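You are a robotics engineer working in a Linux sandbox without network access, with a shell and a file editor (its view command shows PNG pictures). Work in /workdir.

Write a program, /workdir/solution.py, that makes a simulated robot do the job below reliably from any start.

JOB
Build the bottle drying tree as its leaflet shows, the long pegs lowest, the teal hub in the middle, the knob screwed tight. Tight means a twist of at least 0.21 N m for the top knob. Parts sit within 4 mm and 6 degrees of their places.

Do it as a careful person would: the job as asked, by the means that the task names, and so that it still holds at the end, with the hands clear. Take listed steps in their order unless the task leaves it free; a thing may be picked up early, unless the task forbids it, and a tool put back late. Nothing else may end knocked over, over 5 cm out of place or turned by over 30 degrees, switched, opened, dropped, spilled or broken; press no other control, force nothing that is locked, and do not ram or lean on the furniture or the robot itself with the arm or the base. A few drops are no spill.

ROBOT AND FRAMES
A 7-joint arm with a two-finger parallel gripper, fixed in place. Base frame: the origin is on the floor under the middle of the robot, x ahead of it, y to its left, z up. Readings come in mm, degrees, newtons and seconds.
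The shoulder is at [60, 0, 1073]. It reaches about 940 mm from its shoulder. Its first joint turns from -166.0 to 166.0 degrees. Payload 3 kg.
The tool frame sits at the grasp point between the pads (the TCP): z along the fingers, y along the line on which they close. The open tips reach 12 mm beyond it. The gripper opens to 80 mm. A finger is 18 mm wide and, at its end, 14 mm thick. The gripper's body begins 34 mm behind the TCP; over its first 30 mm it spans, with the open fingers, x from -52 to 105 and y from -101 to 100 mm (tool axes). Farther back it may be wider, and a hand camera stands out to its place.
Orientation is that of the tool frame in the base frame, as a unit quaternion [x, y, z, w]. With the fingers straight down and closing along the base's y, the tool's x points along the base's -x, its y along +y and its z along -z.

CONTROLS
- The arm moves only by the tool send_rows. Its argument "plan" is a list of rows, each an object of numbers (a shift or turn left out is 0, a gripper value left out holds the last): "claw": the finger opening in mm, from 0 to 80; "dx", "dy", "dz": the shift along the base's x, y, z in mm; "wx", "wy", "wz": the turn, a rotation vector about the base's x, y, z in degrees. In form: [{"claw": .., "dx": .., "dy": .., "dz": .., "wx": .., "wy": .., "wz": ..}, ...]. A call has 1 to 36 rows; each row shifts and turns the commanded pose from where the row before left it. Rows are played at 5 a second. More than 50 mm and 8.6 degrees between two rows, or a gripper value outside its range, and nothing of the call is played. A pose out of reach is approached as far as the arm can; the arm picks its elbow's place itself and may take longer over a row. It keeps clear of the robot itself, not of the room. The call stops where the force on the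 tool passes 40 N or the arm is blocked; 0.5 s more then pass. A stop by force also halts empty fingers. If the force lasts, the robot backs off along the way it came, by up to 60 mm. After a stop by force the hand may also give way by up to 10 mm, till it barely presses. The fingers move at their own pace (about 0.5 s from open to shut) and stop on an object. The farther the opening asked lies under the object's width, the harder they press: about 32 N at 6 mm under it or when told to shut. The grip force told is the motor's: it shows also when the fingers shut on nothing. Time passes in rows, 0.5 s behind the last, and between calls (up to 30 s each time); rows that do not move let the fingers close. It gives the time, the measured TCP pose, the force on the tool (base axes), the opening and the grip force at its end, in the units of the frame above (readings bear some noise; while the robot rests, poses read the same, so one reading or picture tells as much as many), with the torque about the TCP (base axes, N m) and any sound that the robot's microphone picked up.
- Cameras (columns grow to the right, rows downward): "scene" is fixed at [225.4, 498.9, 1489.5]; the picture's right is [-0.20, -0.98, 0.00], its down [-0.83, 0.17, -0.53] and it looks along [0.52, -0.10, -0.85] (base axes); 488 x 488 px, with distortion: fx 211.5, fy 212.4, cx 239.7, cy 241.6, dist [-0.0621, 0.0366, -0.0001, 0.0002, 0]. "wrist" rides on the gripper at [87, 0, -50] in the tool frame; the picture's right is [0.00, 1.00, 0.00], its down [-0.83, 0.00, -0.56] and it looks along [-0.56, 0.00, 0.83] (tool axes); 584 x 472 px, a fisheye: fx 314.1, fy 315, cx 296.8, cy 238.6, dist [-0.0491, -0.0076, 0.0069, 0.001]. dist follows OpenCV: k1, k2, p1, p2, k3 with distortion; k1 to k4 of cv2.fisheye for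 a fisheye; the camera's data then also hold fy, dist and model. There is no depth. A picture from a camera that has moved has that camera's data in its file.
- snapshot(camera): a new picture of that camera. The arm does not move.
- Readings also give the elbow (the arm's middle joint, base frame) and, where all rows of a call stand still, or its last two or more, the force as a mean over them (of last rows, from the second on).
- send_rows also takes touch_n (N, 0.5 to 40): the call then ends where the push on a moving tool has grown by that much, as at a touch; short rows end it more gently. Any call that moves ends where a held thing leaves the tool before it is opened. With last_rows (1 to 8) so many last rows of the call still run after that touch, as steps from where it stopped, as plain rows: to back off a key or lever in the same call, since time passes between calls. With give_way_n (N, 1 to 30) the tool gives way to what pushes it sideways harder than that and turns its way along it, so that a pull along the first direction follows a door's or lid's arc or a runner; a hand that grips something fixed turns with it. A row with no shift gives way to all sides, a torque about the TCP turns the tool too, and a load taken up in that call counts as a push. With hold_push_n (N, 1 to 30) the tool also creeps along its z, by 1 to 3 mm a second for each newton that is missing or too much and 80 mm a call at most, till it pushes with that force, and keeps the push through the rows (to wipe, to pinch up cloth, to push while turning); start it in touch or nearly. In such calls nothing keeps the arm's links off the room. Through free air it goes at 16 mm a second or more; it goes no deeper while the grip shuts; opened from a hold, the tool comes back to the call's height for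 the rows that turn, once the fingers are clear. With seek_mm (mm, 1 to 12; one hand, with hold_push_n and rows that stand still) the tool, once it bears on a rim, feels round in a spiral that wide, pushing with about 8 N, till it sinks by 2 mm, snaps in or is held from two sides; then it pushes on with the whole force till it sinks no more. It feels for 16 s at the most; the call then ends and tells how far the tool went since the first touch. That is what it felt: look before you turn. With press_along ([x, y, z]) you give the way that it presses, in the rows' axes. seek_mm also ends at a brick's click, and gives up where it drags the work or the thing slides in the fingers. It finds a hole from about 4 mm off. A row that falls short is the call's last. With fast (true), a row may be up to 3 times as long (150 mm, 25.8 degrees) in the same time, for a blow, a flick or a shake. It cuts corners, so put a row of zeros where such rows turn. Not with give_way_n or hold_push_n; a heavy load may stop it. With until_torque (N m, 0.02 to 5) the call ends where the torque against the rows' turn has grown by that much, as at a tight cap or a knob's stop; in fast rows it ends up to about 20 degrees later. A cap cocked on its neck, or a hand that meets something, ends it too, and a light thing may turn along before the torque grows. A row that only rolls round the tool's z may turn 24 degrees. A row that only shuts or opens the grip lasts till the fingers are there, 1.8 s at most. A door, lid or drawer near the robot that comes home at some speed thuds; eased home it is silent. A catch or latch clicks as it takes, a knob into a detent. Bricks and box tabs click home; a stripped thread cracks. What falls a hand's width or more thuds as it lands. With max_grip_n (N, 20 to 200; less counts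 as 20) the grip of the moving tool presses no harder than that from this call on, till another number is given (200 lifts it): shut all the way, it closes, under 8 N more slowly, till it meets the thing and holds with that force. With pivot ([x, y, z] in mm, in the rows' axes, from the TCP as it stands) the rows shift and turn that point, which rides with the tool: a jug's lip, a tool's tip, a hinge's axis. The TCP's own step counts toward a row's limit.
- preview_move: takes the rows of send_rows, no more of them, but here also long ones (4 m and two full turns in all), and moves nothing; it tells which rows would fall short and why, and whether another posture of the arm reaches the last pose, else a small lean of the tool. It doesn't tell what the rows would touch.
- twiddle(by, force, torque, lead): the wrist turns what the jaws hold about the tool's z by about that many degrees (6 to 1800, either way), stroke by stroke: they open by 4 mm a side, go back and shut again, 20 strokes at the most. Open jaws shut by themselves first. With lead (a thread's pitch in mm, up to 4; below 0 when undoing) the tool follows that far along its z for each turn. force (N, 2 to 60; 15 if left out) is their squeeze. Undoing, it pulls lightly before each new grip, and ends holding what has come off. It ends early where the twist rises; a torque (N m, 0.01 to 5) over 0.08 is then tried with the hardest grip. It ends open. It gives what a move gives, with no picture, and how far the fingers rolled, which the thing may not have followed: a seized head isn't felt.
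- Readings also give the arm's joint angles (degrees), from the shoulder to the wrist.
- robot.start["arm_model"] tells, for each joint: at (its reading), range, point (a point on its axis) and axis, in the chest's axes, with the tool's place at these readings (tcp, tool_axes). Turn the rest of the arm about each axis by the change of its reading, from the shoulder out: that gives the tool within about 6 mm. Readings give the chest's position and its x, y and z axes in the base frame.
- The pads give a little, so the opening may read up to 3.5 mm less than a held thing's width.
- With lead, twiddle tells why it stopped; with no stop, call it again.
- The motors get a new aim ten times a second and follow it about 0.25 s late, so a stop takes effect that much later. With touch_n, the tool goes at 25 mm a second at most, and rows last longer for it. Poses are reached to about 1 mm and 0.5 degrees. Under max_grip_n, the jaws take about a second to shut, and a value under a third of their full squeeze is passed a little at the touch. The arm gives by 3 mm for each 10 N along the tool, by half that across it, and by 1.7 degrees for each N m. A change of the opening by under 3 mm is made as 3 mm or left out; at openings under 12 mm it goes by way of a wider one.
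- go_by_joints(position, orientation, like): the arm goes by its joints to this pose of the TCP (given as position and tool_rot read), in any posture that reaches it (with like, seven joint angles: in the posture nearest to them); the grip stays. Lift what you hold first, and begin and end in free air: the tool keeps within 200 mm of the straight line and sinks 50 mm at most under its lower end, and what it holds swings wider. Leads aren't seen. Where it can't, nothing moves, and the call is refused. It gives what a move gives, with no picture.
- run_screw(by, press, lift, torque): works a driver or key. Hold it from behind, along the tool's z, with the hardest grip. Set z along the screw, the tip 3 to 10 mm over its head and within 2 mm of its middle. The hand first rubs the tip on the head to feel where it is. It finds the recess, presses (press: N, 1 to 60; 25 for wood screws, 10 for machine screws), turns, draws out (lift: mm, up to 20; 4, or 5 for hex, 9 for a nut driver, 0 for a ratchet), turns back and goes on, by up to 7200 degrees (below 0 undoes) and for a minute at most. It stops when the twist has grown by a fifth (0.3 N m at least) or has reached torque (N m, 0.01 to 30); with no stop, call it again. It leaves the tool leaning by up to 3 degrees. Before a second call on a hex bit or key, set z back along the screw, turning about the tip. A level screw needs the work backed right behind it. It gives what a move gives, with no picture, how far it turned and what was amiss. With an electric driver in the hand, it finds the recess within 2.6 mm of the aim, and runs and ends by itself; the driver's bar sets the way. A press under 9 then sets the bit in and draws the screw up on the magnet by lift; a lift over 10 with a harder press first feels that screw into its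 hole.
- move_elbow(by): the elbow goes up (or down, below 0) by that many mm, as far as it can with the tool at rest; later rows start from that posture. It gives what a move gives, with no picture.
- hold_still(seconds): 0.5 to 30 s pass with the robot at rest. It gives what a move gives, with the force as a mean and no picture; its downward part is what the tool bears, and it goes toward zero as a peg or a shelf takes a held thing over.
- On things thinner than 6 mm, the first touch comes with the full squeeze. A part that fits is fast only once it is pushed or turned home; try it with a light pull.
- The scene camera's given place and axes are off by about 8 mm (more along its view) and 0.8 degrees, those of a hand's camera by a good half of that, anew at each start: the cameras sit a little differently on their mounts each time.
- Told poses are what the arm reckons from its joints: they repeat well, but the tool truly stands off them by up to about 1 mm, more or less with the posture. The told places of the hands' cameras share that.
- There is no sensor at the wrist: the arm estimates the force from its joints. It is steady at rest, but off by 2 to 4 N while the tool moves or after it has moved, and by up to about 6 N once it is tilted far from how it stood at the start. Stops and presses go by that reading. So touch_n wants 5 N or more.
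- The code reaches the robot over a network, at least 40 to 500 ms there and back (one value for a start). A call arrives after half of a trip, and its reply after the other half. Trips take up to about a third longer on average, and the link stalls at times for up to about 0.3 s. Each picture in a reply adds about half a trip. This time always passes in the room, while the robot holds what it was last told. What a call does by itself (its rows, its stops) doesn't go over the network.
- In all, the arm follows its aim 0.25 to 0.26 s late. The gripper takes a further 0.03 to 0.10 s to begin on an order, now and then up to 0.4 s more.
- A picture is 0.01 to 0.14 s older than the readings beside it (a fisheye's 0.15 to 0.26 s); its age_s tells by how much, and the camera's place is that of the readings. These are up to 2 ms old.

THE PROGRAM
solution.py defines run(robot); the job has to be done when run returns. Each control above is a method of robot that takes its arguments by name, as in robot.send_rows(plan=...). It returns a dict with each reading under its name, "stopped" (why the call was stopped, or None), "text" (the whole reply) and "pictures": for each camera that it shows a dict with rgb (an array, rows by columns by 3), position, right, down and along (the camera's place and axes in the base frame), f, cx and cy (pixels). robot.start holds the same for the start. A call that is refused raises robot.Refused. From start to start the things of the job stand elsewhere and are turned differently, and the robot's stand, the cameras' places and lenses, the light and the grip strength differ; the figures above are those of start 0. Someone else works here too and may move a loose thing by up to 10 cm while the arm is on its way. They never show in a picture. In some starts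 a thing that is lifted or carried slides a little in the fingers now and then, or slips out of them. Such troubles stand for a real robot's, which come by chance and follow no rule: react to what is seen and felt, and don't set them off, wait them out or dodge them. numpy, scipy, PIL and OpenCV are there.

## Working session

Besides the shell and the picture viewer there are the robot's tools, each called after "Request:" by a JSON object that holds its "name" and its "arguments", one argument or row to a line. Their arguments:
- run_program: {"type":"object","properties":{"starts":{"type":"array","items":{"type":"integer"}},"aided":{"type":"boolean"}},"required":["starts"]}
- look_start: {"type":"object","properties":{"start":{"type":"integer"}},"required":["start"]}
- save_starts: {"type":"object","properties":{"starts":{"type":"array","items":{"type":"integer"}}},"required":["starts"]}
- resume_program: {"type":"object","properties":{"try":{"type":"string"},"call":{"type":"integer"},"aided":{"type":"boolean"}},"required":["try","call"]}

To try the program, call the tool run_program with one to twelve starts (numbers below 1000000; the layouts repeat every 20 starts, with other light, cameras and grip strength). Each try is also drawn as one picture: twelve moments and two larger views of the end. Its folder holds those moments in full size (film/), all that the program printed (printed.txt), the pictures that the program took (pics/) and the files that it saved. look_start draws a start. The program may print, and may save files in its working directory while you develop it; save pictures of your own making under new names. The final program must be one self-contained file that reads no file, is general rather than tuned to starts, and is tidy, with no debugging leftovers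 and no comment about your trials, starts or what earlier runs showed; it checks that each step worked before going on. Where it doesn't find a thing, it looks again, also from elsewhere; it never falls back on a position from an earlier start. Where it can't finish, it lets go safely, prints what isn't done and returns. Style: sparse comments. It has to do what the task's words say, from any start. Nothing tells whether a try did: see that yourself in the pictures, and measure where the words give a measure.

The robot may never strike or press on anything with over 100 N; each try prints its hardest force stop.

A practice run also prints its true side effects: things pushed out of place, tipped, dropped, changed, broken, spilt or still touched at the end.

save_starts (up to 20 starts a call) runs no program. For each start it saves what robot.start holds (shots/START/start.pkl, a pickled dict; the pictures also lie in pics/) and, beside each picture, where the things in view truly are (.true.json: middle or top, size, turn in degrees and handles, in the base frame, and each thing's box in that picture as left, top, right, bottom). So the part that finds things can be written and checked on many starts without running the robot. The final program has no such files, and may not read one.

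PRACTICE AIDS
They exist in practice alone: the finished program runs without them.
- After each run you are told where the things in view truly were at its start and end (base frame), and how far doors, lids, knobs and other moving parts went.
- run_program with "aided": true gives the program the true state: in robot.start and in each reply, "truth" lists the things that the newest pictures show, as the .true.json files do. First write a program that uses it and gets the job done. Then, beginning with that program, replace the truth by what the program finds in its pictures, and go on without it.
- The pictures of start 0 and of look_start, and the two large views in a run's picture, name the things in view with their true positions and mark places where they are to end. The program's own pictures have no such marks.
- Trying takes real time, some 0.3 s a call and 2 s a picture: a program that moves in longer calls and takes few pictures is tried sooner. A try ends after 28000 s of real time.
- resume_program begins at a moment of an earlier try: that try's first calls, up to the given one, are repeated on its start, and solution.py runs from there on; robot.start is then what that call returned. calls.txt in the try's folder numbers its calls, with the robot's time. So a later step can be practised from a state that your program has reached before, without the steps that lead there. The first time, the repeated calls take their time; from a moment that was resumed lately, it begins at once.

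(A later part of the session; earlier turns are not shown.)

```bash
cd /workdir && cat src/g_job.py; cat dev_log.py; cat dev_drop.py; cat dv.py; cat nt.sh
```

```text
# ---------------------------------------------------------------- the job

ON_POST = [0.7, 0.7, 0.7, 0.5, 0.5, 4]


class Job:
    def __init__(self, robot):
        self.robot, self.room = robot, Room()
        self.arm = Arm(robot, self.room)
        self.board, self.lost = None, 0
        self.loose, self.hubs, self.pegs, self.knob = [], [], {}, None

    def refresh(self):
        self.room.parts = self.loose + self.hubs + list(self.pegs.values()) + [self.knob] * bool(self.knob)

    def around(self, part):
        return [other for other in [self.room.dish, *self.room.parts] if other is not part and norm(other.at - part.at) < 190]

    def spot(self, right, back, up=0.0):
        return self.room.dish.at + right * np.cross(self.room.back, Z) + back * self.room.back + up * Z

    # finding

    def find_base(self):
        arm, room = self.arm, self.room
        scene, foot = self.robot.start["pictures"]["scene"], arm.kinematics.shoulder * [1, 1, 0] + BENCH * Z
        aim = scene["position"] + np.multiply(scene["along"], (BENCH - scene["position"][2]) / scene["along"][2])
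        for swing, reach in ((0, 600), (20, 640), (-20, 640), (0, 520), (45, 600), (-45, 600)):
            yaw, room.dish = heading(aim - foot) + swing, None
            middle = foot + reach * turn(yaw * Z)[:, 0]
            room.dish = find_dish(arm.look_at(middle, 420, yaw), middle)
            if room.dish is None:
                continue
            room.back = unit(room.dish.at - foot)
            views = [arm.look_at(self.spot(0, 0, up), distance, heading(room.back) + yaw, pitch) for yaw, pitch, up, distance
                     in ((0, -8, 60, 280), (-65, -8, 120, 200), (0, -20, 170, 150), (65, -8, 120, 200), (0, 15, 110, 220))]
            room.dish, quality = calibrate(room.dish, views)
            if quality > 0.5:
                faces = (room.dish.pose @ symmetries("white"))[:, :3, 0]
                room.back = unit(faces[np.argmax(faces @ room.back)] * [1, 1, 0])
                self.board = board_tint(views, room.dish)
                return
            arm.mount[:] = MOUNT
        raise Trouble("the base was not found")

    def missing(self, kind):
        wanted = sum((hub == kind) + 4 * (peg == kind) for hub, peg in TIERS) + (kind == "knob")
        return wanted - sum(part.kind == kind for part in self.room.parts + [self.arm.held] * bool(self.arm.held))

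    def survey(self):
        """Finds the parts that are not accounted for."""
        for back, yaw, pitch, distance in ((-70, 0, -10, 350), (-30, 40, -20, 300), (-150, -40, -15, 380)):
            views = [self.arm.look_at(self.spot(right, back), distance, heading(self.room.back) + yaw, pitch)
                     for right in (-270, -100, 100, 270)]
            for kind in NAME:
                if self.missing(kind):
                    self.loose += find_standing(kind, views, self.room, self.board)[:self.missing(kind)]
                    self.refresh()
            racks = [[*(part.at + 10 * Z), 26] for part in self.loose if part.sunk]
            self.room.racks = np.unique(np.vstack([self.room.racks, *racks]), axis=0)
            if not any(map(self.missing, NAME)):
                return

    # handling

    def take(self, part, place, grip):
        arm, part.pose = self.arm, place
        arm.travel(backed(place @ grip), open_width(part.kind))
        view, others = arm.view(), self.around(part)
        seen = settle(part, [view], others, (-6, 0, 6) if part.kind in HUBS else (0,), 6)
        if not is_there(seen, [view], self.board, others):
            self.loose.remove(part)
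            raise Trouble(f"the {NAME[part.kind]} is no longer where it was")
        part.pose = seen.pose
        goal = part.pose @ grip
        if arm.move(backed(goal, 40), goal, step=5, touch_n=14):
            arm.move(backed(arm.tool))
            self.loose.remove(part)
            raise Trouble(f"something is in the way to the {NAME[part.kind]}")
        arm.grip(0)
        self.loose.remove(part)
        self.refresh()
        if abs(arm.gap - WIDTH[part.kind]) > 4:
            arm.grip(open_width(part.kind))
            arm.move(backed(arm.tool))
            raise Trouble(f"the fingers missed the {NAME[part.kind]}")
        arm.held = Part(part.kind, inverse(arm.tool) @ part.pose)
        arm.move(shifted(arm.tool, LIFT * Z), step=12)
        self.check_hand()

    def check_hand(self):
        """Looks how the held part sits in the fingers."""
        arm = self.arm
        kind, view = arm.held.kind, arm.view()
        if arm.gap < WIDTH[kind] - 6:
            arm.held = None
            raise Trouble(f"the {NAME[kind]} slipped out of the fingers")
        arm.held = find_in_hand(arm.held, view, self.board) or arm.held
        return view

    def bring(self, seat):
        """Carries the held part to just over its seat. Returns its pose when home, the stop and a view."""
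        arm = self.arm
        homes, stops, q, cost = seat.ways_in(arm, inverse(arm.held.pose))
        best = np.argmin(cost + 0.03 * abs(q - arm.joints).sum(1))
        if np.isinf(cost[best]):
            raise Trouble(f"the {NAME[seat.kind]} cannot be put in as it is held")
        stopped = arm.travel(self.tool_for(homes[best], seat.entry + HOVER))
        view = self.check_hand()
        if stopped:
            raise SystemExit("stopped on the way")
        return homes[best], stops[best], view

    def tool_for(self, home, height):
        return home @ pose(at=height * Z) @ inverse(self.arm.held.pose)

    def height_over(self, home):
        return (inverse(home) @ self.arm.tool @ self.arm.held.pose)[2, 3]

    def let_go(self):
        arm = self.arm
        opening, arm.held = open_width(arm.held.kind) + 8, None
        arm.grip(opening)

    # steps

    def hub_seat(self, level):
        height = COLLAR + level * HUB_HEIGHT
        return Seat(TIERS[level][0], shifted(self.room.dish.pose, height * Z), STUD_TOP - height,
                    np.arange(0, STUD_TOP - height - 30, 3))

    def mount_hub(self, level):
        arm, seat = self.arm, self.hub_seat(level)
        self.take(*choose(arm, [part for part in self.loose if part.kind == seat.kind], [seat])[2:])
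        home, stop, _ = self.bring(seat)
        arm.move(self.tool_for(home, seat.entry + 2), step=5)
        stopped = arm.move(self.tool_for(home, seat.entry - 28), step=2.5, touch_n=12)
        note('hub on', stopped, self.height_over(home) - seat.entry, arm.reply['ft_force'])
        if not stopped:
            stopped = arm.move(self.tool_for(home, stop), step=4, touch_n=15)
            note('hub down', stopped, self.height_over(home), stop, arm.reply['ft_force'])
        self.let_go()
        arm.move(backed(arm.tool))
        view, hub = arm.view(), Part(seat.kind, home)
        hub = fit(hub, [view], ON_POST, (6, 4, 3, 2, 2), self.around(hub))
        note('hub seen', hub.at - home[:3, 3], turn_of(hub.pose[:3, :3] @ home[:3, :3].T), support(hub, [view], self.around(hub)))
        self.hubs.append(hub)

    def mount_peg(self, level):
        arm, hub, kind = self.arm, self.hubs[level], TIERS[level][1]
        seats = {Seat(kind, hub.pose @ socket_pose(hub.kind, number), SOCKET_DEPTH): number
                 for number in range(4) if (level, number) not in self.pegs}
        cost, seat, *how = choose(arm, [part for part in self.loose if part.kind == kind], list(seats))
        note('plan', level, seats[seat], cost, np.degrees(np.arctan2(-how[2][2, 0], -how[2][2, 2])))
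        self.take(*how)
        home, _, view = self.bring(seat)
        others = self.around(hub) + [arm.held.placed(view.tool @ arm.held.pose)]
        seen = fit(hub, [view], [1.5, 1.5, 1.5, 0.5, 0.5, 4], (6, 4, 3, 2, 2), others)
        note('hub seen', seen.at - hub.at, turn_of(seen.pose[:3, :3] @ self.room.dish.pose[:3, :3].T), support(seen, [view], others))
        home = seen.pose @ inverse(hub.pose) @ home
        arm.move(self.tool_for(home, SOCKET_DEPTH + 3), step=5)
        stopped = arm.move(self.tool_for(home, -4), step=2, touch_n=10)
        note('peg in', stopped, self.height_over(home), arm.reply['ft_force'])
        self.let_go()
        view, peg = arm.view(), Part(kind, home, SOCKET_DEPTH)
        peg = fit(peg, [view], [1, 1, 4, 2, 2, 0.01], (8, 6, 4, 3, 2, 2), self.around(peg))
        note('peg seen', (inverse(home) @ peg.pose)[:3, 3], angle_between(peg.axis, home[:3, 2]), support(peg, [view], self.around(peg)))
        arm.move(backed(arm.tool))
        self.pegs[level, seats[seat]] = peg

    def mount_knob(self):
        arm, seat = self.arm, Seat("knob", shifted(self.room.dish.pose, (COLLAR + 3 * HUB_HEIGHT) * Z), 12)
        self.take(*choose(arm, [part for part in self.loose if part.kind == "knob"], [seat], True)[2:])
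        home, _, view = self.bring(seat)
        stopped = arm.move(self.tool_for(home, 2), step=1.5, touch_n=7)
        note('knob on', stopped, self.height_over(home), arm.reply['ft_force'])
        arm.view()
        for _ in range(4):
            arm.read(self.robot.twiddle(by=1800, force=20, torque=0.3, lead=THREAD_LEAD))
            note('twiddle', arm.reply['fingers rolled'], self.height_over(home))
            arm.view()
            if 'twist' in str(arm.reply['stopped']):
                break
        self.let_go()
        arm.move(backed(arm.tool))
        arm.view()

    def attempt(self, step, *arguments):
        for _ in range(2):
            try:
                if sum(map(self.missing, NAME)) > self.lost:
                    self.survey()
                    self.lost = sum(map(self.missing, NAME))
                    note('lost', self.lost)
                step(*arguments)
                self.refresh()
                return
            except Trouble as trouble:
                note('TROUBLE', str(trouble))
                self.refresh()
        if step != self.mount_peg:
            raise Trouble("gave up")

    def build(self):
        self.find_base()
        for level in range(3):
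            self.attempt(self.mount_hub, level)
            for _ in range(4):
                self.attempt(self.mount_peg, level)
        self.attempt(self.mount_knob)
        self.arm.look_at(self.spot(0, 0, 120), 300, heading(self.room.back), -10)


def run(robot):
    try:
        Job(robot).build()
    except Trouble as trouble:
        print("Not done:", trouble)


# ---- development only
import pickle,time
np.set_printoptions(suppress=True,precision=1,linewidth=200)
_T0=time.time();_VIEWS=[];_JOB=[]
def note(*a):
    with open('notes.txt','a') as f:
        print('%4.0f %4.0f v%d'%(time.time()-_T0,_JOB[0].arm.reply['time_s'],len(_VIEWS)-1),*[('%.2f'%x if isinstance(x,float) else x) for x in a],file=f)
_view=Arm.view
def _logged_view(self):
    t=self.tool[:3,3].copy();r=self.robot.snapshot(camera='wrist');v=View(r['pictures']['wrist'],t,self.gap,self.mount);self.tool=v.tool
    j=_JOB[0];p=dict(r['pictures']['wrist'])
    _VIEWS.append(1);pickle.dump(dict(pic=p,tcp=t,gap=self.gap,mount=self.mount.copy(),held=self.held and (self.held.kind,self.held.pose),board=j.board,back=j.room.back,
        parts=[(q.kind,q.pose,q.sunk) for q in [j.room.dish]+j.room.parts if q],truth=r.get('truth')),open('views.pkl','ab'))
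    return v
Arm.view=_logged_view
_read=Arm.read
def _logged_read(self,reply):
    r=_read(self,reply)
    if _JOB:
        t=reply.get('text','');extra=[l for l in t.split('\n') if 'sound' in l or 'heard' in l]
        if reply.get('stopped') or extra: note('   !',str(reply.get('stopped'))[:200],extra,np.array(reply['ft_force']),self.tool[:3,3],self.gap)
    return r
Arm.read=_logged_read
_fih=find_in_hand
def find_in_hand(held,view,board):
    f=_fih(held,view,board)
    note('  hand',held.kind,*(('NONE',) if f is None else (f.at-held.at,f.top-held.top,'%.2f'%support(f.placed(view.tool@f.pose),[view]),_JOB[0].arm.gap)));return f
_init=Job.__init__
def _logged_init(self,robot): _init(self,robot);_JOB.append(self)
Job.__init__=_logged_init

def run(robot):
    job=Job(robot);job.find_base();job.survey();arm=job.arm;room=job.room
    rng=np.random.default_rng(int(abs(room.dish.at[0]*1000))%100000)
    for kind in ('long','long','short','short','short','knob','teal','white','white'):
        try:
            if kind in PEGS: seat=Seat(kind,job.hub_seat(int(kind=='short')).pose@socket_pose('white',int(rng.integers(4))),24)
            elif kind=='knob': seat=Seat('knob',shifted(room.dish.pose,178*Z),12)
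            else: seat=job.hub_seat(2)
            job.take(*choose(arm,[p for p in job.loose if p.kind==kind],[seat])[2:])
            homes,stops,q,cost=seat.ways_in(arm,inverse(arm.held.pose))
            best=np.argmin(cost+0.03*abs(q-arm.joints).sum(1))
            path=arm.paced(list(arm.route(job.tool_for(homes[best],seat.entry+HOVER),arm.gap)),32)
            n=int(rng.uniform(.1,.8)*len(path));path=path[:n+3]
            before=np.concatenate([arm.tool[None],path[:-1]])
            moves=np.c_[path[:,:3,3]-before[:,:3,3],turn_of(path[:,:3,:3]@np.swapaxes(before[:,:3,:3],1,2))]
            rows=[dict(zip(("dx","dy","dz","wx","wy","wz"),m.tolist())) for m in moves]
            rows[n]['claw']=WIDTH[kind]+12.
            for i in range(0,len(rows),36): arm.read(robot.send_rows(plan=rows[i:i+36]))
            arm.held=None;note('dropped',kind,arm.tool[:3,3]);arm.move(shifted(arm.tool,40*Z),claw=70)
        except Trouble as t: note('TROUBLE',str(t));arm.held=None
    T={}
    for right in (-270,-100,100,270):
        arm.look_at(job.spot(right,-70),350,heading(room.back),-10)
        for t in robot.snapshot(camera='wrist').get('truth',[]): T[tuple(np.round(np.array(t['centre'])/6))]=t
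    note('close')
    for t in T.values():
        c=np.array(t['centre'])
        if t['name']!='drip dish' and c[2]>730 and (t['tilt']>5 or 'long' not in t['name'] and 'short' not in t['name']):
            note('thing',t['name'],c,t['tilt'],t['yaw'])
            try:
                for yaw,pitch in ((0,-25),(-60,0),(60,0)): arm.look_at(c+rng.normal(0,8,3),200,heading(room.back)+yaw,pitch)
            except Trouble as e: note('TROUBLE',str(e))
from lib import *
import json,pickle,glob,time,sys
np.set_printoptions(suppress=True,precision=2,linewidth=170)
def loadv(p,mount,gap=80):
    c=json.load(open(p+'.json'));c['rgb']=cv2.imread(p+'.png')[:,:,::-1].copy()
    R=Rotation.from_matrix(np.column_stack([c[k] for k in ('right','down','along')])).as_matrix()@MOUNT[:3,:3].T
    return View(c,np.array(c['position'])-R@MOUNT[:3,3],gap,mount)
def rgb(v): return np.clip(v.image,0,255)[:,:,::-1]
def draw(v,P,sc=4,half=60,ctr=None,gamma=.7):
    a=v.project(P) if len(P) else np.zeros((0,2));c=np.round((a.min(0)+a.max(0))/2 if ctr is None else ctr).astype(int)
    hx,hy=(half,half) if np.isscalar(half) else half
    im=cv2.getRectSubPix(rgb(v).astype('uint8').copy(),(2*hx+1,2*hy+1),(float(c[0]),float(c[1])))
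    im=cv2.resize((255*(im/255.)**gamma).astype('uint8'),None,fx=sc,fy=sc,interpolation=cv2.INTER_CUBIC)
    for q in (a-c+[hx,hy]+.5)*sc-.5: cv2.circle(im,(int(q[0]*16),int(q[1]*16)),16,(0,0,255),-1,cv2.LINE_AA,4)
    return im
def sheet(ims,cols,name='/workdir/pics/a.png'):
    h=max(i.shape[0] for i in ims);w=max(i.shape[1] for i in ims)
    ims=[np.pad(i,((0,h-i.shape[0]),(0,w-i.shape[1]),(0,0))) for i in ims]
    while len(ims)%cols: ims.append(ims[0]*0)
    cv2.imwrite(name,np.vstack([np.hstack(ims[i:i+cols]) for i in range(0,len(ims),cols)]))
def label(im,t): cv2.putText(im,str(t),(3,14),0,.45,(0,255,255),1,cv2.LINE_AA);return im
def surveys():
    for f in sorted(glob.glob('/workdir/runs/01[23]_*/log.pkl')):
        D,L=pickle.load(open(f,'rb'));M=MOUNT.copy();T={}
        for l in L:
            for t in l[3]: T[(t['name'],tuple(np.round(np.array(t['centre'])/8)))]=t
        yield f.split('/')[-2],D,[View(l[2],l[0],l[1],M) for l in L if 'fy' in l[2] and l[2]['rgb'].shape[1]==584],list(T.values())
def stream(run):
    f=open(glob.glob(f'/workdir/runs/{run}*/views.pkl')[0],'rb');L=[]
    while True:
        try: L.append(pickle.load(f))
        except EOFError: return L
def V(d): return View(d['pic'],d['tcp'],d['gap'],d['mount'])
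def parts(d): return [Part(*p) for p in d['parts']]
#!/bin/sh
# nt.sh RUN_start : short notes
sed -e 's/stopped in row \([0-9]*\): the force on the tool changed by as much as was asked; the commanded pose now lies on the row.s line, as far along as the tool got/TOUCH\1/' -e 's/  */ /g' /workdir/runs/$1/notes.txt | cut -c1-${2:-230}
```

```bash
cd /workdir && cat t8.py; cat w8.py | head -40; ls runs | tail -8; ls runs/017*; ./nt.sh $(ls runs | grep 017 | head -1) 260 | tail -30; cat runs/017*/calls.txt | tail -22 | cut -c1-260
```

```text
from dv import *
class Fake: pass
def world(i):
    r=Fake();r.start=pickle.load(open(f'shots/{i}/start.pkl','rb'));T={}
    for cam in ['scene','wrist']:
        for t in json.load(open(f'shots/{i}/pics/000_{cam}.true.json'))['things']: T[(t['name'],tuple(t['centre']))]=t
    room=Room();arm=Arm(r,room)
    for t in T.values():
        k={'long peg':'long','short peg':'short','top knob':'knob'}.get(t['name']) or ('teal' if t['size'][0]<80 else 'white')
        room.parts.append(Part(k,shifted(spin(t['yaw']),np.r_[t['centre'][:2],762])))
    room.dish=Part('dish',shifted(spin(45.),np.mean([p.at for p in room.parts if p.kind=='long'],0)+[237,-169,0]));room.back=unit([1,1,0])
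    room.racks=np.array([[*(p.at+10*Z),23] for p in room.parts if p.kind in PEGS]);return room,arm
for i in map(int,sys.argv[1:]):
    room,arm=world(i);loose=list(room.parts);o='%d r%.0f'%(i,norm((room.dish.at-arm.kinematics.shoulder)[:2]));t0=time.time()
    def do(seats):
        global o
        kind=seats[0].kind;c,seat,part,place,grip=choose(arm,[p for p in loose if p.kind==kind],seats);loose.remove(part);room.parts.remove(part)
        h,s,q,cc=seat.ways_in(arm,grip);room.parts.append(Part(kind,seat.pose));seats.remove(seat)
        o+=' %s%.0f:%.0f'%('|' if kind not in PEGS else '',np.degrees(np.arctan2(-grip[2,0],-grip[2,2])),c)+('(%d)'%s[cc.argmin()] if kind in HUBS else '')
    try:
        for l,(hk,pk) in enumerate(TIERS):
            hp=shifted(room.dish.pose,(22+52*l)*Z);e=190-22-52*l;do([Seat(hk,hp,e,np.arange(0,e-30,6))])
            S=[Seat(pk,hp@socket_pose(hk,n),24) for n in range(4)]
            while S: do(S)
        do([Seat('knob',shifted(room.dish.pose,178*Z),12)])
    except Trouble as e: o+=' FAIL '+str(e)
    print(o,'t%.0f'%(time.time()-t0),flush=True)
from dv import *
class Fake: pass
def world(i):
    r=Fake();r.start=pickle.load(open(f'shots/{i}/start.pkl','rb'));T={}
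    for cam in ['scene','wrist']:
        for t in json.load(open(f'shots/{i}/pics/000_{cam}.true.json'))['things']: T[(t['name'],tuple(t['centre']))]=t
    room=Room();arm=Arm(r,room)
    for t in T.values():
        k={'long peg':'long','short peg':'short','top knob':'knob'}.get(t['name']) or ('teal' if t['size'][0]<80 else 'white')
        room.parts.append(Part(k,shifted(spin(t['yaw']),np.r_[t['centre'][:2],762])))
    room.dish=Part('dish',shifted(spin(45.),np.mean([p.at for p in room.parts if p.kind=='long'],0)+[237,-169,0]));room.back=unit([1,1,0])
    room.racks=np.array([[*(p.at+10*Z),23] for p in room.parts if p.kind in PEGS]);return room,arm
015_start51
015_start52
016_start53
016_start54
016_start55
016_start56
016_start57
017_start43
calls.txt
film
film.png
pics
printed.txt
solution.py
249 688.5 s send_rows
250 690.0 s send_rows
251 695.1 s send_rows
252 696.3 s send_rows
253 697.3 s send_rows
254 698.3 s send_rows
255 699.3 s send_rows
256 710.2 s send_rows
257 711.4 s send_rows
258 712.8 s send_rows
259 713.8 s send_rows
260 715.3 s send_rows
261 721.9 s send_rows
262 723.1 s send_rows
263 724.5 s send_rows
264 725.5 s send_rows
265 727.0 s send_rows
266 736.3 s send_rows
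267 737.5 s send_rows
268 738.9 s send_rows
269 739.9 s send_rows
270 740.9 s send_rowssed: can't read /workdir/runs/017_start43/notes.txt: No such file or directory
```

```bash
cd /workdir && cat t7.py t13.py t17.py t20.py t15.py
```

```text
from dv import *
cal=pickle.load(open('cal.pkl','rb'))
for name,D,V,T in surveys():
    V[0].mount[:]=cal[name][1];room=Room();room.dish=Part('dish',cal[name][0]);room.back=unit([1,1,0]);W=V[6:]
    board=board_tint(V[1:6],room.dish);t0=time.time();o=name
    for kind,n,nm in (('teal',1,'hub'),('white',2,'hub'),('knob',1,'knob'),('long',4,'long'),('short',8,'short')):
        F=find_standing(kind,W,room,board);room.parts+=F[:n]
        E=[min(norm(t['centre'][:2]-p.at[:2]) for t in T if nm in t['name']) for p in F]
        o+=' | %s %d err %.1f s %.2f'%(kind,len(F),max(E[:n]),min(support(p,W) for p in F[:n]))
    print(o,round(time.time()-t0,1))
from dv import *
L=stream(sys.argv[1])
for i,d in enumerate(L):
    if not d['held'] or i>72: continue
    v=V(d);h=Part(*d['held']);t=time.time();f=find_in_hand(h,v,d['board']);p=h.placed(v.tool@h.pose)
    c=lambda q: cap_score(q.kind,q.pose,v,d['board']) if q.kind in PEGS else coloured(q,[v],d['board'])
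    g=f and f.placed(v.tool@f.pose)
    print(i,h.kind,'%.2f %.2f'%(support(p,[v]),c(p)),'NONE' if f is None else ('%.2f %.2f'%(support(g,[v]),c(g)),(f.at-h.at).round(1),(f.top-h.top).round(1)),'%.1fs'%(time.time()-t))
from dv import *
import re
ims=[]
for s in (53,54,55,56,57):
    L=stream(f'016_start{s}');N=open(f'runs/016_start{s}/notes.txt').read().split('\n')
    n=[int(l.split()[2][1:]) for l in N if 'close' in l][0];board=L[n]['board']
    room=Room();P=parts(L[n]);room.dish=P[0];room.parts=P[1:];room.back=L[n]['back']
    wide=[V(d) for d in L[n-3:n+1]];S={}
    for l in N:
        m=re.search(r'v(\d+) thing (.*) \[(.*)\] (\d+) ',l)
        if not m: continue
        i,name,c,tilt=int(m[1]),m[2],np.array(m[3].split(),float),int(m[4])
        views=[V(d) for d in L[i+1:i+4]]
        kind={'long peg':'long','short peg':'short','top knob':'knob'}.get(name) or ('teal' if coloured(Part('teal',pose(at=c-26*Z)),views,board)>.4 else 'white')
        if kind in HUBS and tilt<5 and c[2]<800 or kind=='knob' and c[2]<780: continue
        t=time.time()
        if kind not in S: S[kind]=stray_spots(kind,wide,room,board,[level_grid(room.dish.at,480 if h<45 else 130,BENCH+h,3) for h in range(-6,200,12)])
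        t1=time.time()-t;t=time.time()
        D=[abs(norm(a-c)-(LENGTH[kind]/2-7)*(kind in PEGS)) for a in S[kind]];r=int(np.argmin(D))
        if len(sys.argv)>1: print(s,kind,c,r,len(D),int(D[r]),end=' | ');continue
        marks=stray_spots(kind,views,room,board,[level_grid(S[kind][r],45,S[kind][r][2]+h,1.5) for h in range(-30,31,3)])
        f=marks and find_fallen(kind,marks[0],views,board,[room.dish])
        print(s,kind,c,tilt,'rank',r,'of',len(D),'d %.0f'%D[r],'%.0fs %.0fs'%(t1,time.time()-t),f and ((f.middle-c).round(0),'%.0f %.2f %.2f'%(f.tilt,support(f,views,[room.dish]),coloured(f,views,board))),flush=True)
from dv import *
R=[]
for s in range(41,53):
    L=stream(f'015_start{s}');row=[]
    for i,d in enumerate(L[:70]):
        if not d['held'] or not L[i-1]['held']: continue
        P=parts(d);dish=P[0];hubs=[p for p in P if p.kind in HUBS and norm((p.at-dish.at)[:2])<9];pegs=[p for p in P if p.kind in PEGS and p.tilt>20]
        hubs=[h.placed(pose(spin(heading(h.pose[:3,0]))[:3,:3],dish.at+(22+52*k)*Z)) for k,h in enumerate(hubs)]
        v=V(d);held=Part(*d['held']).placed(v.tool@d['held'][1]);o=pegs+[held]
        base=assembly(dish,hubs);seen=fit(base,[v],[2,2,.01,.01,.01,.01],(6,4,3,2,2),o)
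        m=(seen.at-base.at)[:2];su=support(seen,[v],o);R.append([*m,su,len(v.outline(seen,o)[0])])
        row.append('%.1f,%.1f'%tuple(m))
    print(s,' '.join(row))
R=np.array(R);print(np.percentile(R[:,2],[0,5,50]),np.percentile(R[:,3],[0,5,50]))
from dv import *
for s in range(41,53):
    L=stream(f'015_start{s}');P=parts(L[-1]);dish=P[0]
    hubs=[p for p in P if p.kind in HUBS and norm((p.at-dish.at)[:2])<9];out=[]
    for lv,hub in enumerate(hubs):
        row=[];last=None
        for i,d in enumerate(L):
            for t in d['truth'] or []:
                if t['name']=='peg hub' and norm(np.array(t['centre'])-hub.at-26*Z)<5:
                    y=int((t['yaw']+45+45)%90-45)
                    if y!=last: row.append(f'{i}:{y}')
                    last=y
        out.append(' '.join(row))
    print(s,'post est %.1f'%((heading(dish.pose[:3,0]))%90-45),' | '.join(out), len(L))
```

```bash
cd /workdir && cat runs/017*/solution.py | tail -45; cat runs/017*/printed.txt | cut -c1-250 | tail -40; (timeout 500 python3 t7.py)
```

```text
import numpy as np
def run(robot):
    def show(t,r):
        tr=r.get('truth') or []
        print(t,r['position'],'q7',r['joint angles'][6],'F',r.get('mean force',r['ft_force']),'M',r['moment'],'gap',r['finger_gap'],r['grasp_force'],str(r['stopped'])[:70],[l for l in r['text'].split('\n') if 'heard' in l],r.get('fingers rolled'),
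          [(x['name'][:4],x['yaw'],x['centre'][2]) for x in tr if x['name'] in('top knob','peg hub','drip dish')])
    show('start',robot.start)
    for i in range(3):
        r=robot.twiddle(by=1800,force=20,torque=0.08,lead=1.25);show('tw',r)
        if r['stopped']: break
    show('pic',robot.send_rows(plan=[{}]))
    q7=r['joint angles'][6]
    show('back',robot.send_rows(plan=[{'wz':15}]*6))
    show('shut',robot.send_rows(plan=[{'claw':0}]))
    show('push',robot.send_rows(plan=[{}]*8,hold_push_n=12))
    for T in (0.15,0.25,0.33,0.45,0.6,0.9):
        r=robot.send_rows(plan=[{'wz':-1.5}]*36,hold_push_n=12,until_torque=T);show('turn %.2f'%T,r)
        show('  still',robot.send_rows(plan=[{}]*3))
        show('  open',robot.send_rows(plan=[{'claw':42}]))
        show('  back',robot.send_rows(plan=[{'wz':10}]*2))
        show('  shut',robot.send_rows(plan=[{'claw':0}]))
start [455.9, 399.7, 956.6] q7 98.0 F [0.6, 0.6, -0.6] M [-0.28, 0.18, -0.11] gap 47.1 0.0 None [] None [('peg ', -46.0, 810.0), ('peg ', -135.0, 862.0), ('peg ', -43.0, 914.0), ('top ', -87.0, 952.0)]
tw [456.3, 399.7, 955.5] q7 -8.5 F [-0.61, -0.13, 1.03] M [-0.28, 0.15, -0.18] gap 46.5 0.0 the twist at the wrist rose to the torque asked for [] 287.0 [('peg ', -46.0, 810.0), ('peg ', -135.0, 862.0), ('peg ', -43.0, 914.0), ('top ', -38.0, 951.0)]
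pic [456.3, 399.7, 955.5] q7 -8.5 F [-0.61, -0.13, 1.05] M [-0.32, 0.13, -0.19] gap 46.5 0.0 None [] None [('peg ', -46.0, 810.0), ('peg ', -135.0, 862.0), ('peg ', -43.0, 914.0), ('top ', -38.0, 951.0)]
back [456.1, 400.1, 955.5] q7 -96.9 F [0.4, -0.6, 0.4] M [-0.41, 0.23, 0.02] gap 46.5 0.0 None [] None [('peg ', -46.0, 810.0), ('peg ', -135.0, 862.0), ('peg ', -43.0, 914.0), ('top ', -38.0, 951.0)]
shut [455.9, 399.6, 955.4] q7 -96.8 F [-0.98, -2.13, 0.72] M [-0.14, 0.16, -0.05] gap 30.6 28.4 None [] None [('peg ', -46.0, 810.0), ('peg ', -135.0, 862.0), ('peg ', -43.0, 914.0), ('top ', -38.0, 951.0)]
push [455.9, 399.7, 955.4] q7 -96.6 F [-3.26, -4.46, 11.37] M [-0.51, 0.28, -0.03] gap 30.6 28.2 None [] None [('peg ', -46.0, 810.0), ('peg ', -135.0, 862.0), ('peg ', -43.0, 914.0), ('top ', -38.0, 951.0)]
turn 0.15 [456.3, 399.3, 955.2] q7 -91.2 F [0.9, 0.5, 0.5] M [-0.19, 0.41, 0.18] gap 30.0 28.1 stopped in row 6: the torque grew by the amount asked; the commanded p [] None [('peg ', -46.0, 810.0), ('peg ', -135.0, 862.0), ('peg ', -43.0, 914.0), ('
  still [456.3, 399.3, 955.2] q7 -91.2 F [0.06, -1.26, 1.23] M [-0.42, 0.35, 0.02] gap 30.0 27.9 None [] None [('peg ', -46.0, 810.0), ('peg ', -135.0, 862.0), ('peg ', -43.0, 914.0), ('top ', -39.0, 951.0)]
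  open [456.4, 399.3, 955.2] q7 -91.1 F [0.36, -1.11, 0.39] M [-0.22, 0.44, 0.07] gap 42.0 0.0 None [] None [('peg ', -46.0, 810.0), ('peg ', -135.0, 862.0), ('peg ', -43.0, 914.0), ('top ', -39.0, 951.0)]
  back [456.3, 399.5, 955.4] q7 -110.7 F [-0.1, 0.1, 0.0] M [-0.29, 0.09, -0.05] gap 42.0 0.1 None [] None [('peg ', -46.0, 810.0), ('peg ', -135.0, 862.0), ('peg ', -43.0, 914.0), ('top ', -39.0, 951.0)]
  shut [456.4, 399.4, 955.3] q7 -110.6 F [-0.27, -0.02, 0.37] M [-0.58, 0.14, -0.04] gap 31.2 27.7 None [] None [('peg ', -46.0, 810.0), ('peg ', -135.0, 862.0), ('peg ', -43.0, 914.0), ('top ', -39.0, 951.0)]
turn 0.25 [456.4, 399.4, 955.2] q7 -103.1 F [-2.0, -2.1, 0.6] M [0.09, 0.13, -0.2] gap 31.2 28.1 stopped in row 6: the torque grew by the amount asked; the commanded p [] None [('peg ', -46.0, 810.0), ('peg ', -135.0, 862.0), ('peg ', -43.0, 914.0), 
  still [456.4, 399.4, 955.2] q7 -103.1 F [-0.48, -1.0, 0.36] M [-0.05, 0.27, 0.02] gap 31.2 28.0 None [] None [('peg ', -46.0, 810.0), ('peg ', -135.0, 862.0), ('peg ', -43.0, 914.0), ('top ', -46.0, 951.0)]
  open [456.4, 399.4, 955.2] q7 -103.1 F [-0.51, -0.98, -0.47] M [-0.09, 0.18, -0.04] gap 42.3 0.2 None [] None [('peg ', -46.0, 810.0), ('peg ', -135.0, 862.0), ('peg ', -43.0, 914.0), ('top ', -46.0, 951.0)]
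  back [456.2, 399.6, 955.5] q7 -123.2 F [1.2, 0.0, -0.2] M [-0.2, 0.36, -0.02] gap 42.3 0.0 None [] None [('peg ', -46.0, 810.0), ('peg ', -135.0, 862.0), ('peg ', -43.0, 914.0), ('top ', -46.0, 951.0)]
  shut [456.3, 399.5, 955.4] q7 -122.7 F [1.06, -0.12, 0.09] M [-0.3, 0.25, -0.19] gap 30.6 28.2 None [] None [('peg ', -46.0, 810.0), ('peg ', -135.0, 862.0), ('peg ', -43.0, 914.0), ('top ', -46.0, 951.0)]
turn 0.33 [456.8, 399.0, 954.7] q7 -103.1 F [0.0, 1.1, 0.5] M [-0.36, 0.25, -0.25] gap 30.0 27.1 stopped in row 15: the torque grew by the amount asked; the commanded  [] None [('peg ', -46.0, 810.0), ('peg ', -135.0, 862.0), ('peg ', -43.0, 914.0), 
  still [456.8, 399.0, 954.7] q7 -103.2 F [0.2, 0.99, 0.77] M [-0.64, 0.46, -0.15] gap 30.0 26.8 None [] None [('peg ', -46.0, 810.0), ('peg ', -135.0, 862.0), ('peg ', -43.0, 914.0), ('top ', -60.0, 951.0)]
  open [456.8, 399.0, 954.8] q7 -103.3 F [0.21, 0.79, -0.11] M [-0.4, 0.25, 0.0] gap 42.0 0.1 None [] None [('peg ', -46.0, 810.0), ('peg ', -135.0, 862.0), ('peg ', -43.0, 914.0), ('top ', -60.0, 951.0)]
  back [456.8, 399.1, 954.9] q7 -123.3 F [-0.4, -0.2, -0.4] M [-0.41, 0.27, -0.11] gap 42.0 0.1 None [] None [('peg ', -46.0, 810.0), ('peg ', -135.0, 862.0), ('peg ', -43.0, 914.0), ('top ', -60.0, 951.0)]
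  shut [456.8, 399.3, 954.9] q7 -123.1 F [-0.41, 0.85, -0.42] M [-0.24, 0.23, -0.23] gap 31.2 27.6 None [] None [('peg ', -46.0, 810.0), ('peg ', -135.0, 862.0), ('peg ', -43.0, 914.0), ('top ', -60.0, 951.0)]
turn 0.45 [457.9, 397.1, 952.3] q7 -70.8 F [-1.1, -7.7, 11.3] M [-0.14, 0.15, 0.29] gap 30.0 28.3 None [] None [('peg ', -46.0, 810.0), ('peg ', -135.0, 862.0), ('peg ', -44.0, 914.0), ('top ', -94.0, 951.0)]
  still [457.9, 397.1, 952.3] q7 -70.6 F [-1.25, -7.43, 11.25] M [-0.07, 0.08, 0.2] gap 30.0 28.1 None [] None [('peg ', -46.0, 810.0), ('peg ', -135.0, 862.0), ('peg ', -44.0, 914.0), ('top ', -95.0, 951.0)]
  open [457.8, 397.0, 952.1] q7 -70.7 F [0.37, -0.3, -0.09] M [-0.16, 0.2, 0.0] gap 42.0 0.1 None [] None [('peg ', -46.0, 810.0), ('peg ', -135.0, 862.0), ('peg ', -44.0, 914.0), ('top ', -95.0, 951.0)]
  back [457.6, 399.4, 947.5] q7 -89.5 F [0.0, -1.3, 0.6] M [-0.32, 0.43, -0.08] gap 42.0 0.1 None [] None [('peg ', -46.0, 810.0), ('peg ', -135.0, 862.0), ('peg ', -44.0, 914.0), ('top ', -95.0, 951.0)]
  shut [456.7, 399.0, 947.1] q7 -89.1 F [-0.77, -1.81, 0.17] M [-0.25, 0.33, -0.09] gap 34.8 27.8 None [] None [('peg ', -46.0, 810.0), ('peg ', -135.0, 862.0), ('peg ', -44.0, 914.0), ('top ', -95.0, 951.0)]
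turn 0.60 [457.4, 396.9, 946.3] q7 -65.4 F [-1.2, -3.4, -0.3] M [-0.19, 0.4, 0.04] gap 35.1 27.9 stopped in row 18: the torque grew by the amount asked; the commanded  [] None [('peg ', -47.0, 810.0), ('peg ', -136.0, 862.0), ('peg ', -45.0, 914.0), 
  still [457.4, 396.9, 946.3] q7 -65.4 F [-1.54, -3.54, 0.71] M [-0.23, 0.44, 0.05] gap 35.1 28.1 None [] None [('peg ', -47.0, 810.0), ('peg ', -136.0, 862.0), ('peg ', -45.0, 914.0), ('top ', -95.0, 951.0)]
  open [457.3, 396.8, 946.2] q7 -65.5 F [1.09, -0.44, -0.25] M [-0.21, 0.38, 0.06] gap 42.0 0.0 None [] None [('peg ', -47.0, 810.0), ('peg ', -136.0, 862.0), ('peg ', -45.0, 914.0), ('top ', -95.0, 951.0)]
  back [457.7, 397.6, 946.1] q7 -85.1 F [0.7, -1.3, 0.3] M [-0.08, 0.4, -0.04] gap 42.0 0.1 None [] None [('peg ', -47.0, 810.0), ('peg ', -136.0, 862.0), ('peg ', -45.0, 914.0), ('top ', -95.0, 951.0)]
  shut [457.9, 397.7, 946.0] q7 -85.1 F [1.62, -1.27, 0.31] M [0.0, 0.45, -0.05] gap 34.8 28.0 None [] None [('peg ', -47.0, 810.0), ('peg ', -136.0, 862.0), ('peg ', -45.0, 914.0), ('top ', -95.0, 951.0)]
turn 0.90 [455.3, 400.1, 946.4] q7 -33.4 F [-6.8, 3.4, 11.3] M [-0.23, 0.45, 0.24] gap 34.8 28.1 None [] None [('peg ', -52.0, 810.0), ('peg ', -142.0, 862.0), ('peg ', -51.0, 914.0), ('top ', -100.0, 951.0)]
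  still [455.4, 400.1, 946.4] q7 -33.3 F [-6.98, 3.37, 11.38] M [-0.25, 0.47, 0.18] gap 34.8 27.6 None [] None [('peg ', -52.0, 810.0), ('peg ', -142.0, 862.0), ('peg ', -51.0, 914.0), ('top ', -100.0, 951.0)]
  open [455.2, 400.1, 946.2] q7 -33.2 F [0.72, 0.65, 0.7] M [-0.32, 0.34, -0.13] gap 41.7 0.0 None [] None [('peg ', -52.0, 810.0), ('peg ', -142.0, 862.0), ('peg ', -51.0, 914.0), ('top ', -100.0, 951.0)]
  back [457.4, 397.3, 941.3] q7 -52.1 F [1.0, 0.5, -0.1] M [-0.48, 0.37, -0.2] gap 41.7 0.0 None [] None [('peg ', -52.0, 810.0), ('peg ', -142.0, 862.0), ('peg ', -51.0, 914.0), ('top ', -100.0, 951.0)]
  shut [457.6, 397.4, 941.1] q7 -52.0 F [1.13, 0.61, -0.16] M [-0.49, 0.34, -0.22] gap 35.4 27.7 None [] None [('peg ', -52.0, 810.0), ('peg ', -142.0, 862.0), ('peg ', -51.0, 914.0), ('top ', -100.0, 951.0)]
012_start19 | teal 1 err 0.8 s 0.80 | white 2 err 1.0 s 0.64 | knob 1 err 0.3 s 0.77 | long 4 err 0.9 s 0.60 | short 8 err 1.3 s 0.45 4.6
012_start6 | teal 1 err 0.2 s 0.76 | white 2 err 1.1 s 0.65 | knob 1 err 1.3 s 0.70 | long 4 err 1.4 s 0.59 | short 8 err 1.9 s 0.42 3.9
013_start21 | teal 1 err 0.9 s 0.69 | white 2 err 1.9 s 0.67 | knob 1 err 0.3 s 0.77 | long 4 err 4.1 s 0.50 | short 8 err 3.3 s 0.32 4.2
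013_start22 | teal 1 err 1.0 s 0.68 | white 2 err 0.8 s 0.64 | knob 1 err 0.4 s 0.78 | long 4 err 1.5 s 0.56 | short 8 err 2.5 s 0.42 4.5
013_start24 | teal 1 err 1.4 s 0.78 | white 2 err 1.1 s 0.62 | knob 1 err 1.2 s 0.75 | long 4 err 1.6 s 0.62 | short 8 err 2.5 s 0.48 4.5
013_start27 | teal 1 err 0.5 s 0.72 | white 2 err 1.1 s 0.58 | knob 1 err 1.1 s 0.71 | long 4 err 1.6 s 0.64 | short 8 err 2.3 s 0.41 4.1
013_start28 | teal 1 err 0.3 s 0.72 | white 2 err 1.0 s 0.68 | knob 1 err 0.8 s 0.76 | long 4 err 0.7 s 0.63 | short 8 err 0.9 s 0.44 5.2
013_start31 | teal 1 err 1.3 s 0.72 | white 2 err 1.9 s 0.68 | knob 1 err 1.4 s 0.80 | long 4 err 2.2 s 0.58 | short 8 err 1.9 s 0.45 5.0
013_start32 | teal 1 err 0.7 s 0.79 | white 2 err 0.7 s 0.67 | knob 1 err 1.0 s 0.79 | long 4 err 1.5 s 0.60 | short 8 err 0.9 s 0.42 4.6
013_start35 | teal 1 err 0.5 s 0.78 | white 2 err 1.9 s 0.62 | knob 2 err 1.7 s 0.76 | long 4 err 1.5 s 0.63 | short 8 err 2.0 s 0.45 4.6
013_start37 | teal 1 err 0.9 s 0.77 | white 2 err 1.3 s 0.65 | knob 1 err 0.9 s 0.66 | long 4 err 0.6 s 0.61 | short 8 err 1.3 s 0.54 4.8
013_start38 | teal 1 err 1.3 s 0.66 | white 2 err 0.7 s 0.60 | knob 1 err 1.0 s 0.72 | long 4 err 1.3 s 0.64 | short 8 err 1.8 s 0.45 4.5
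```

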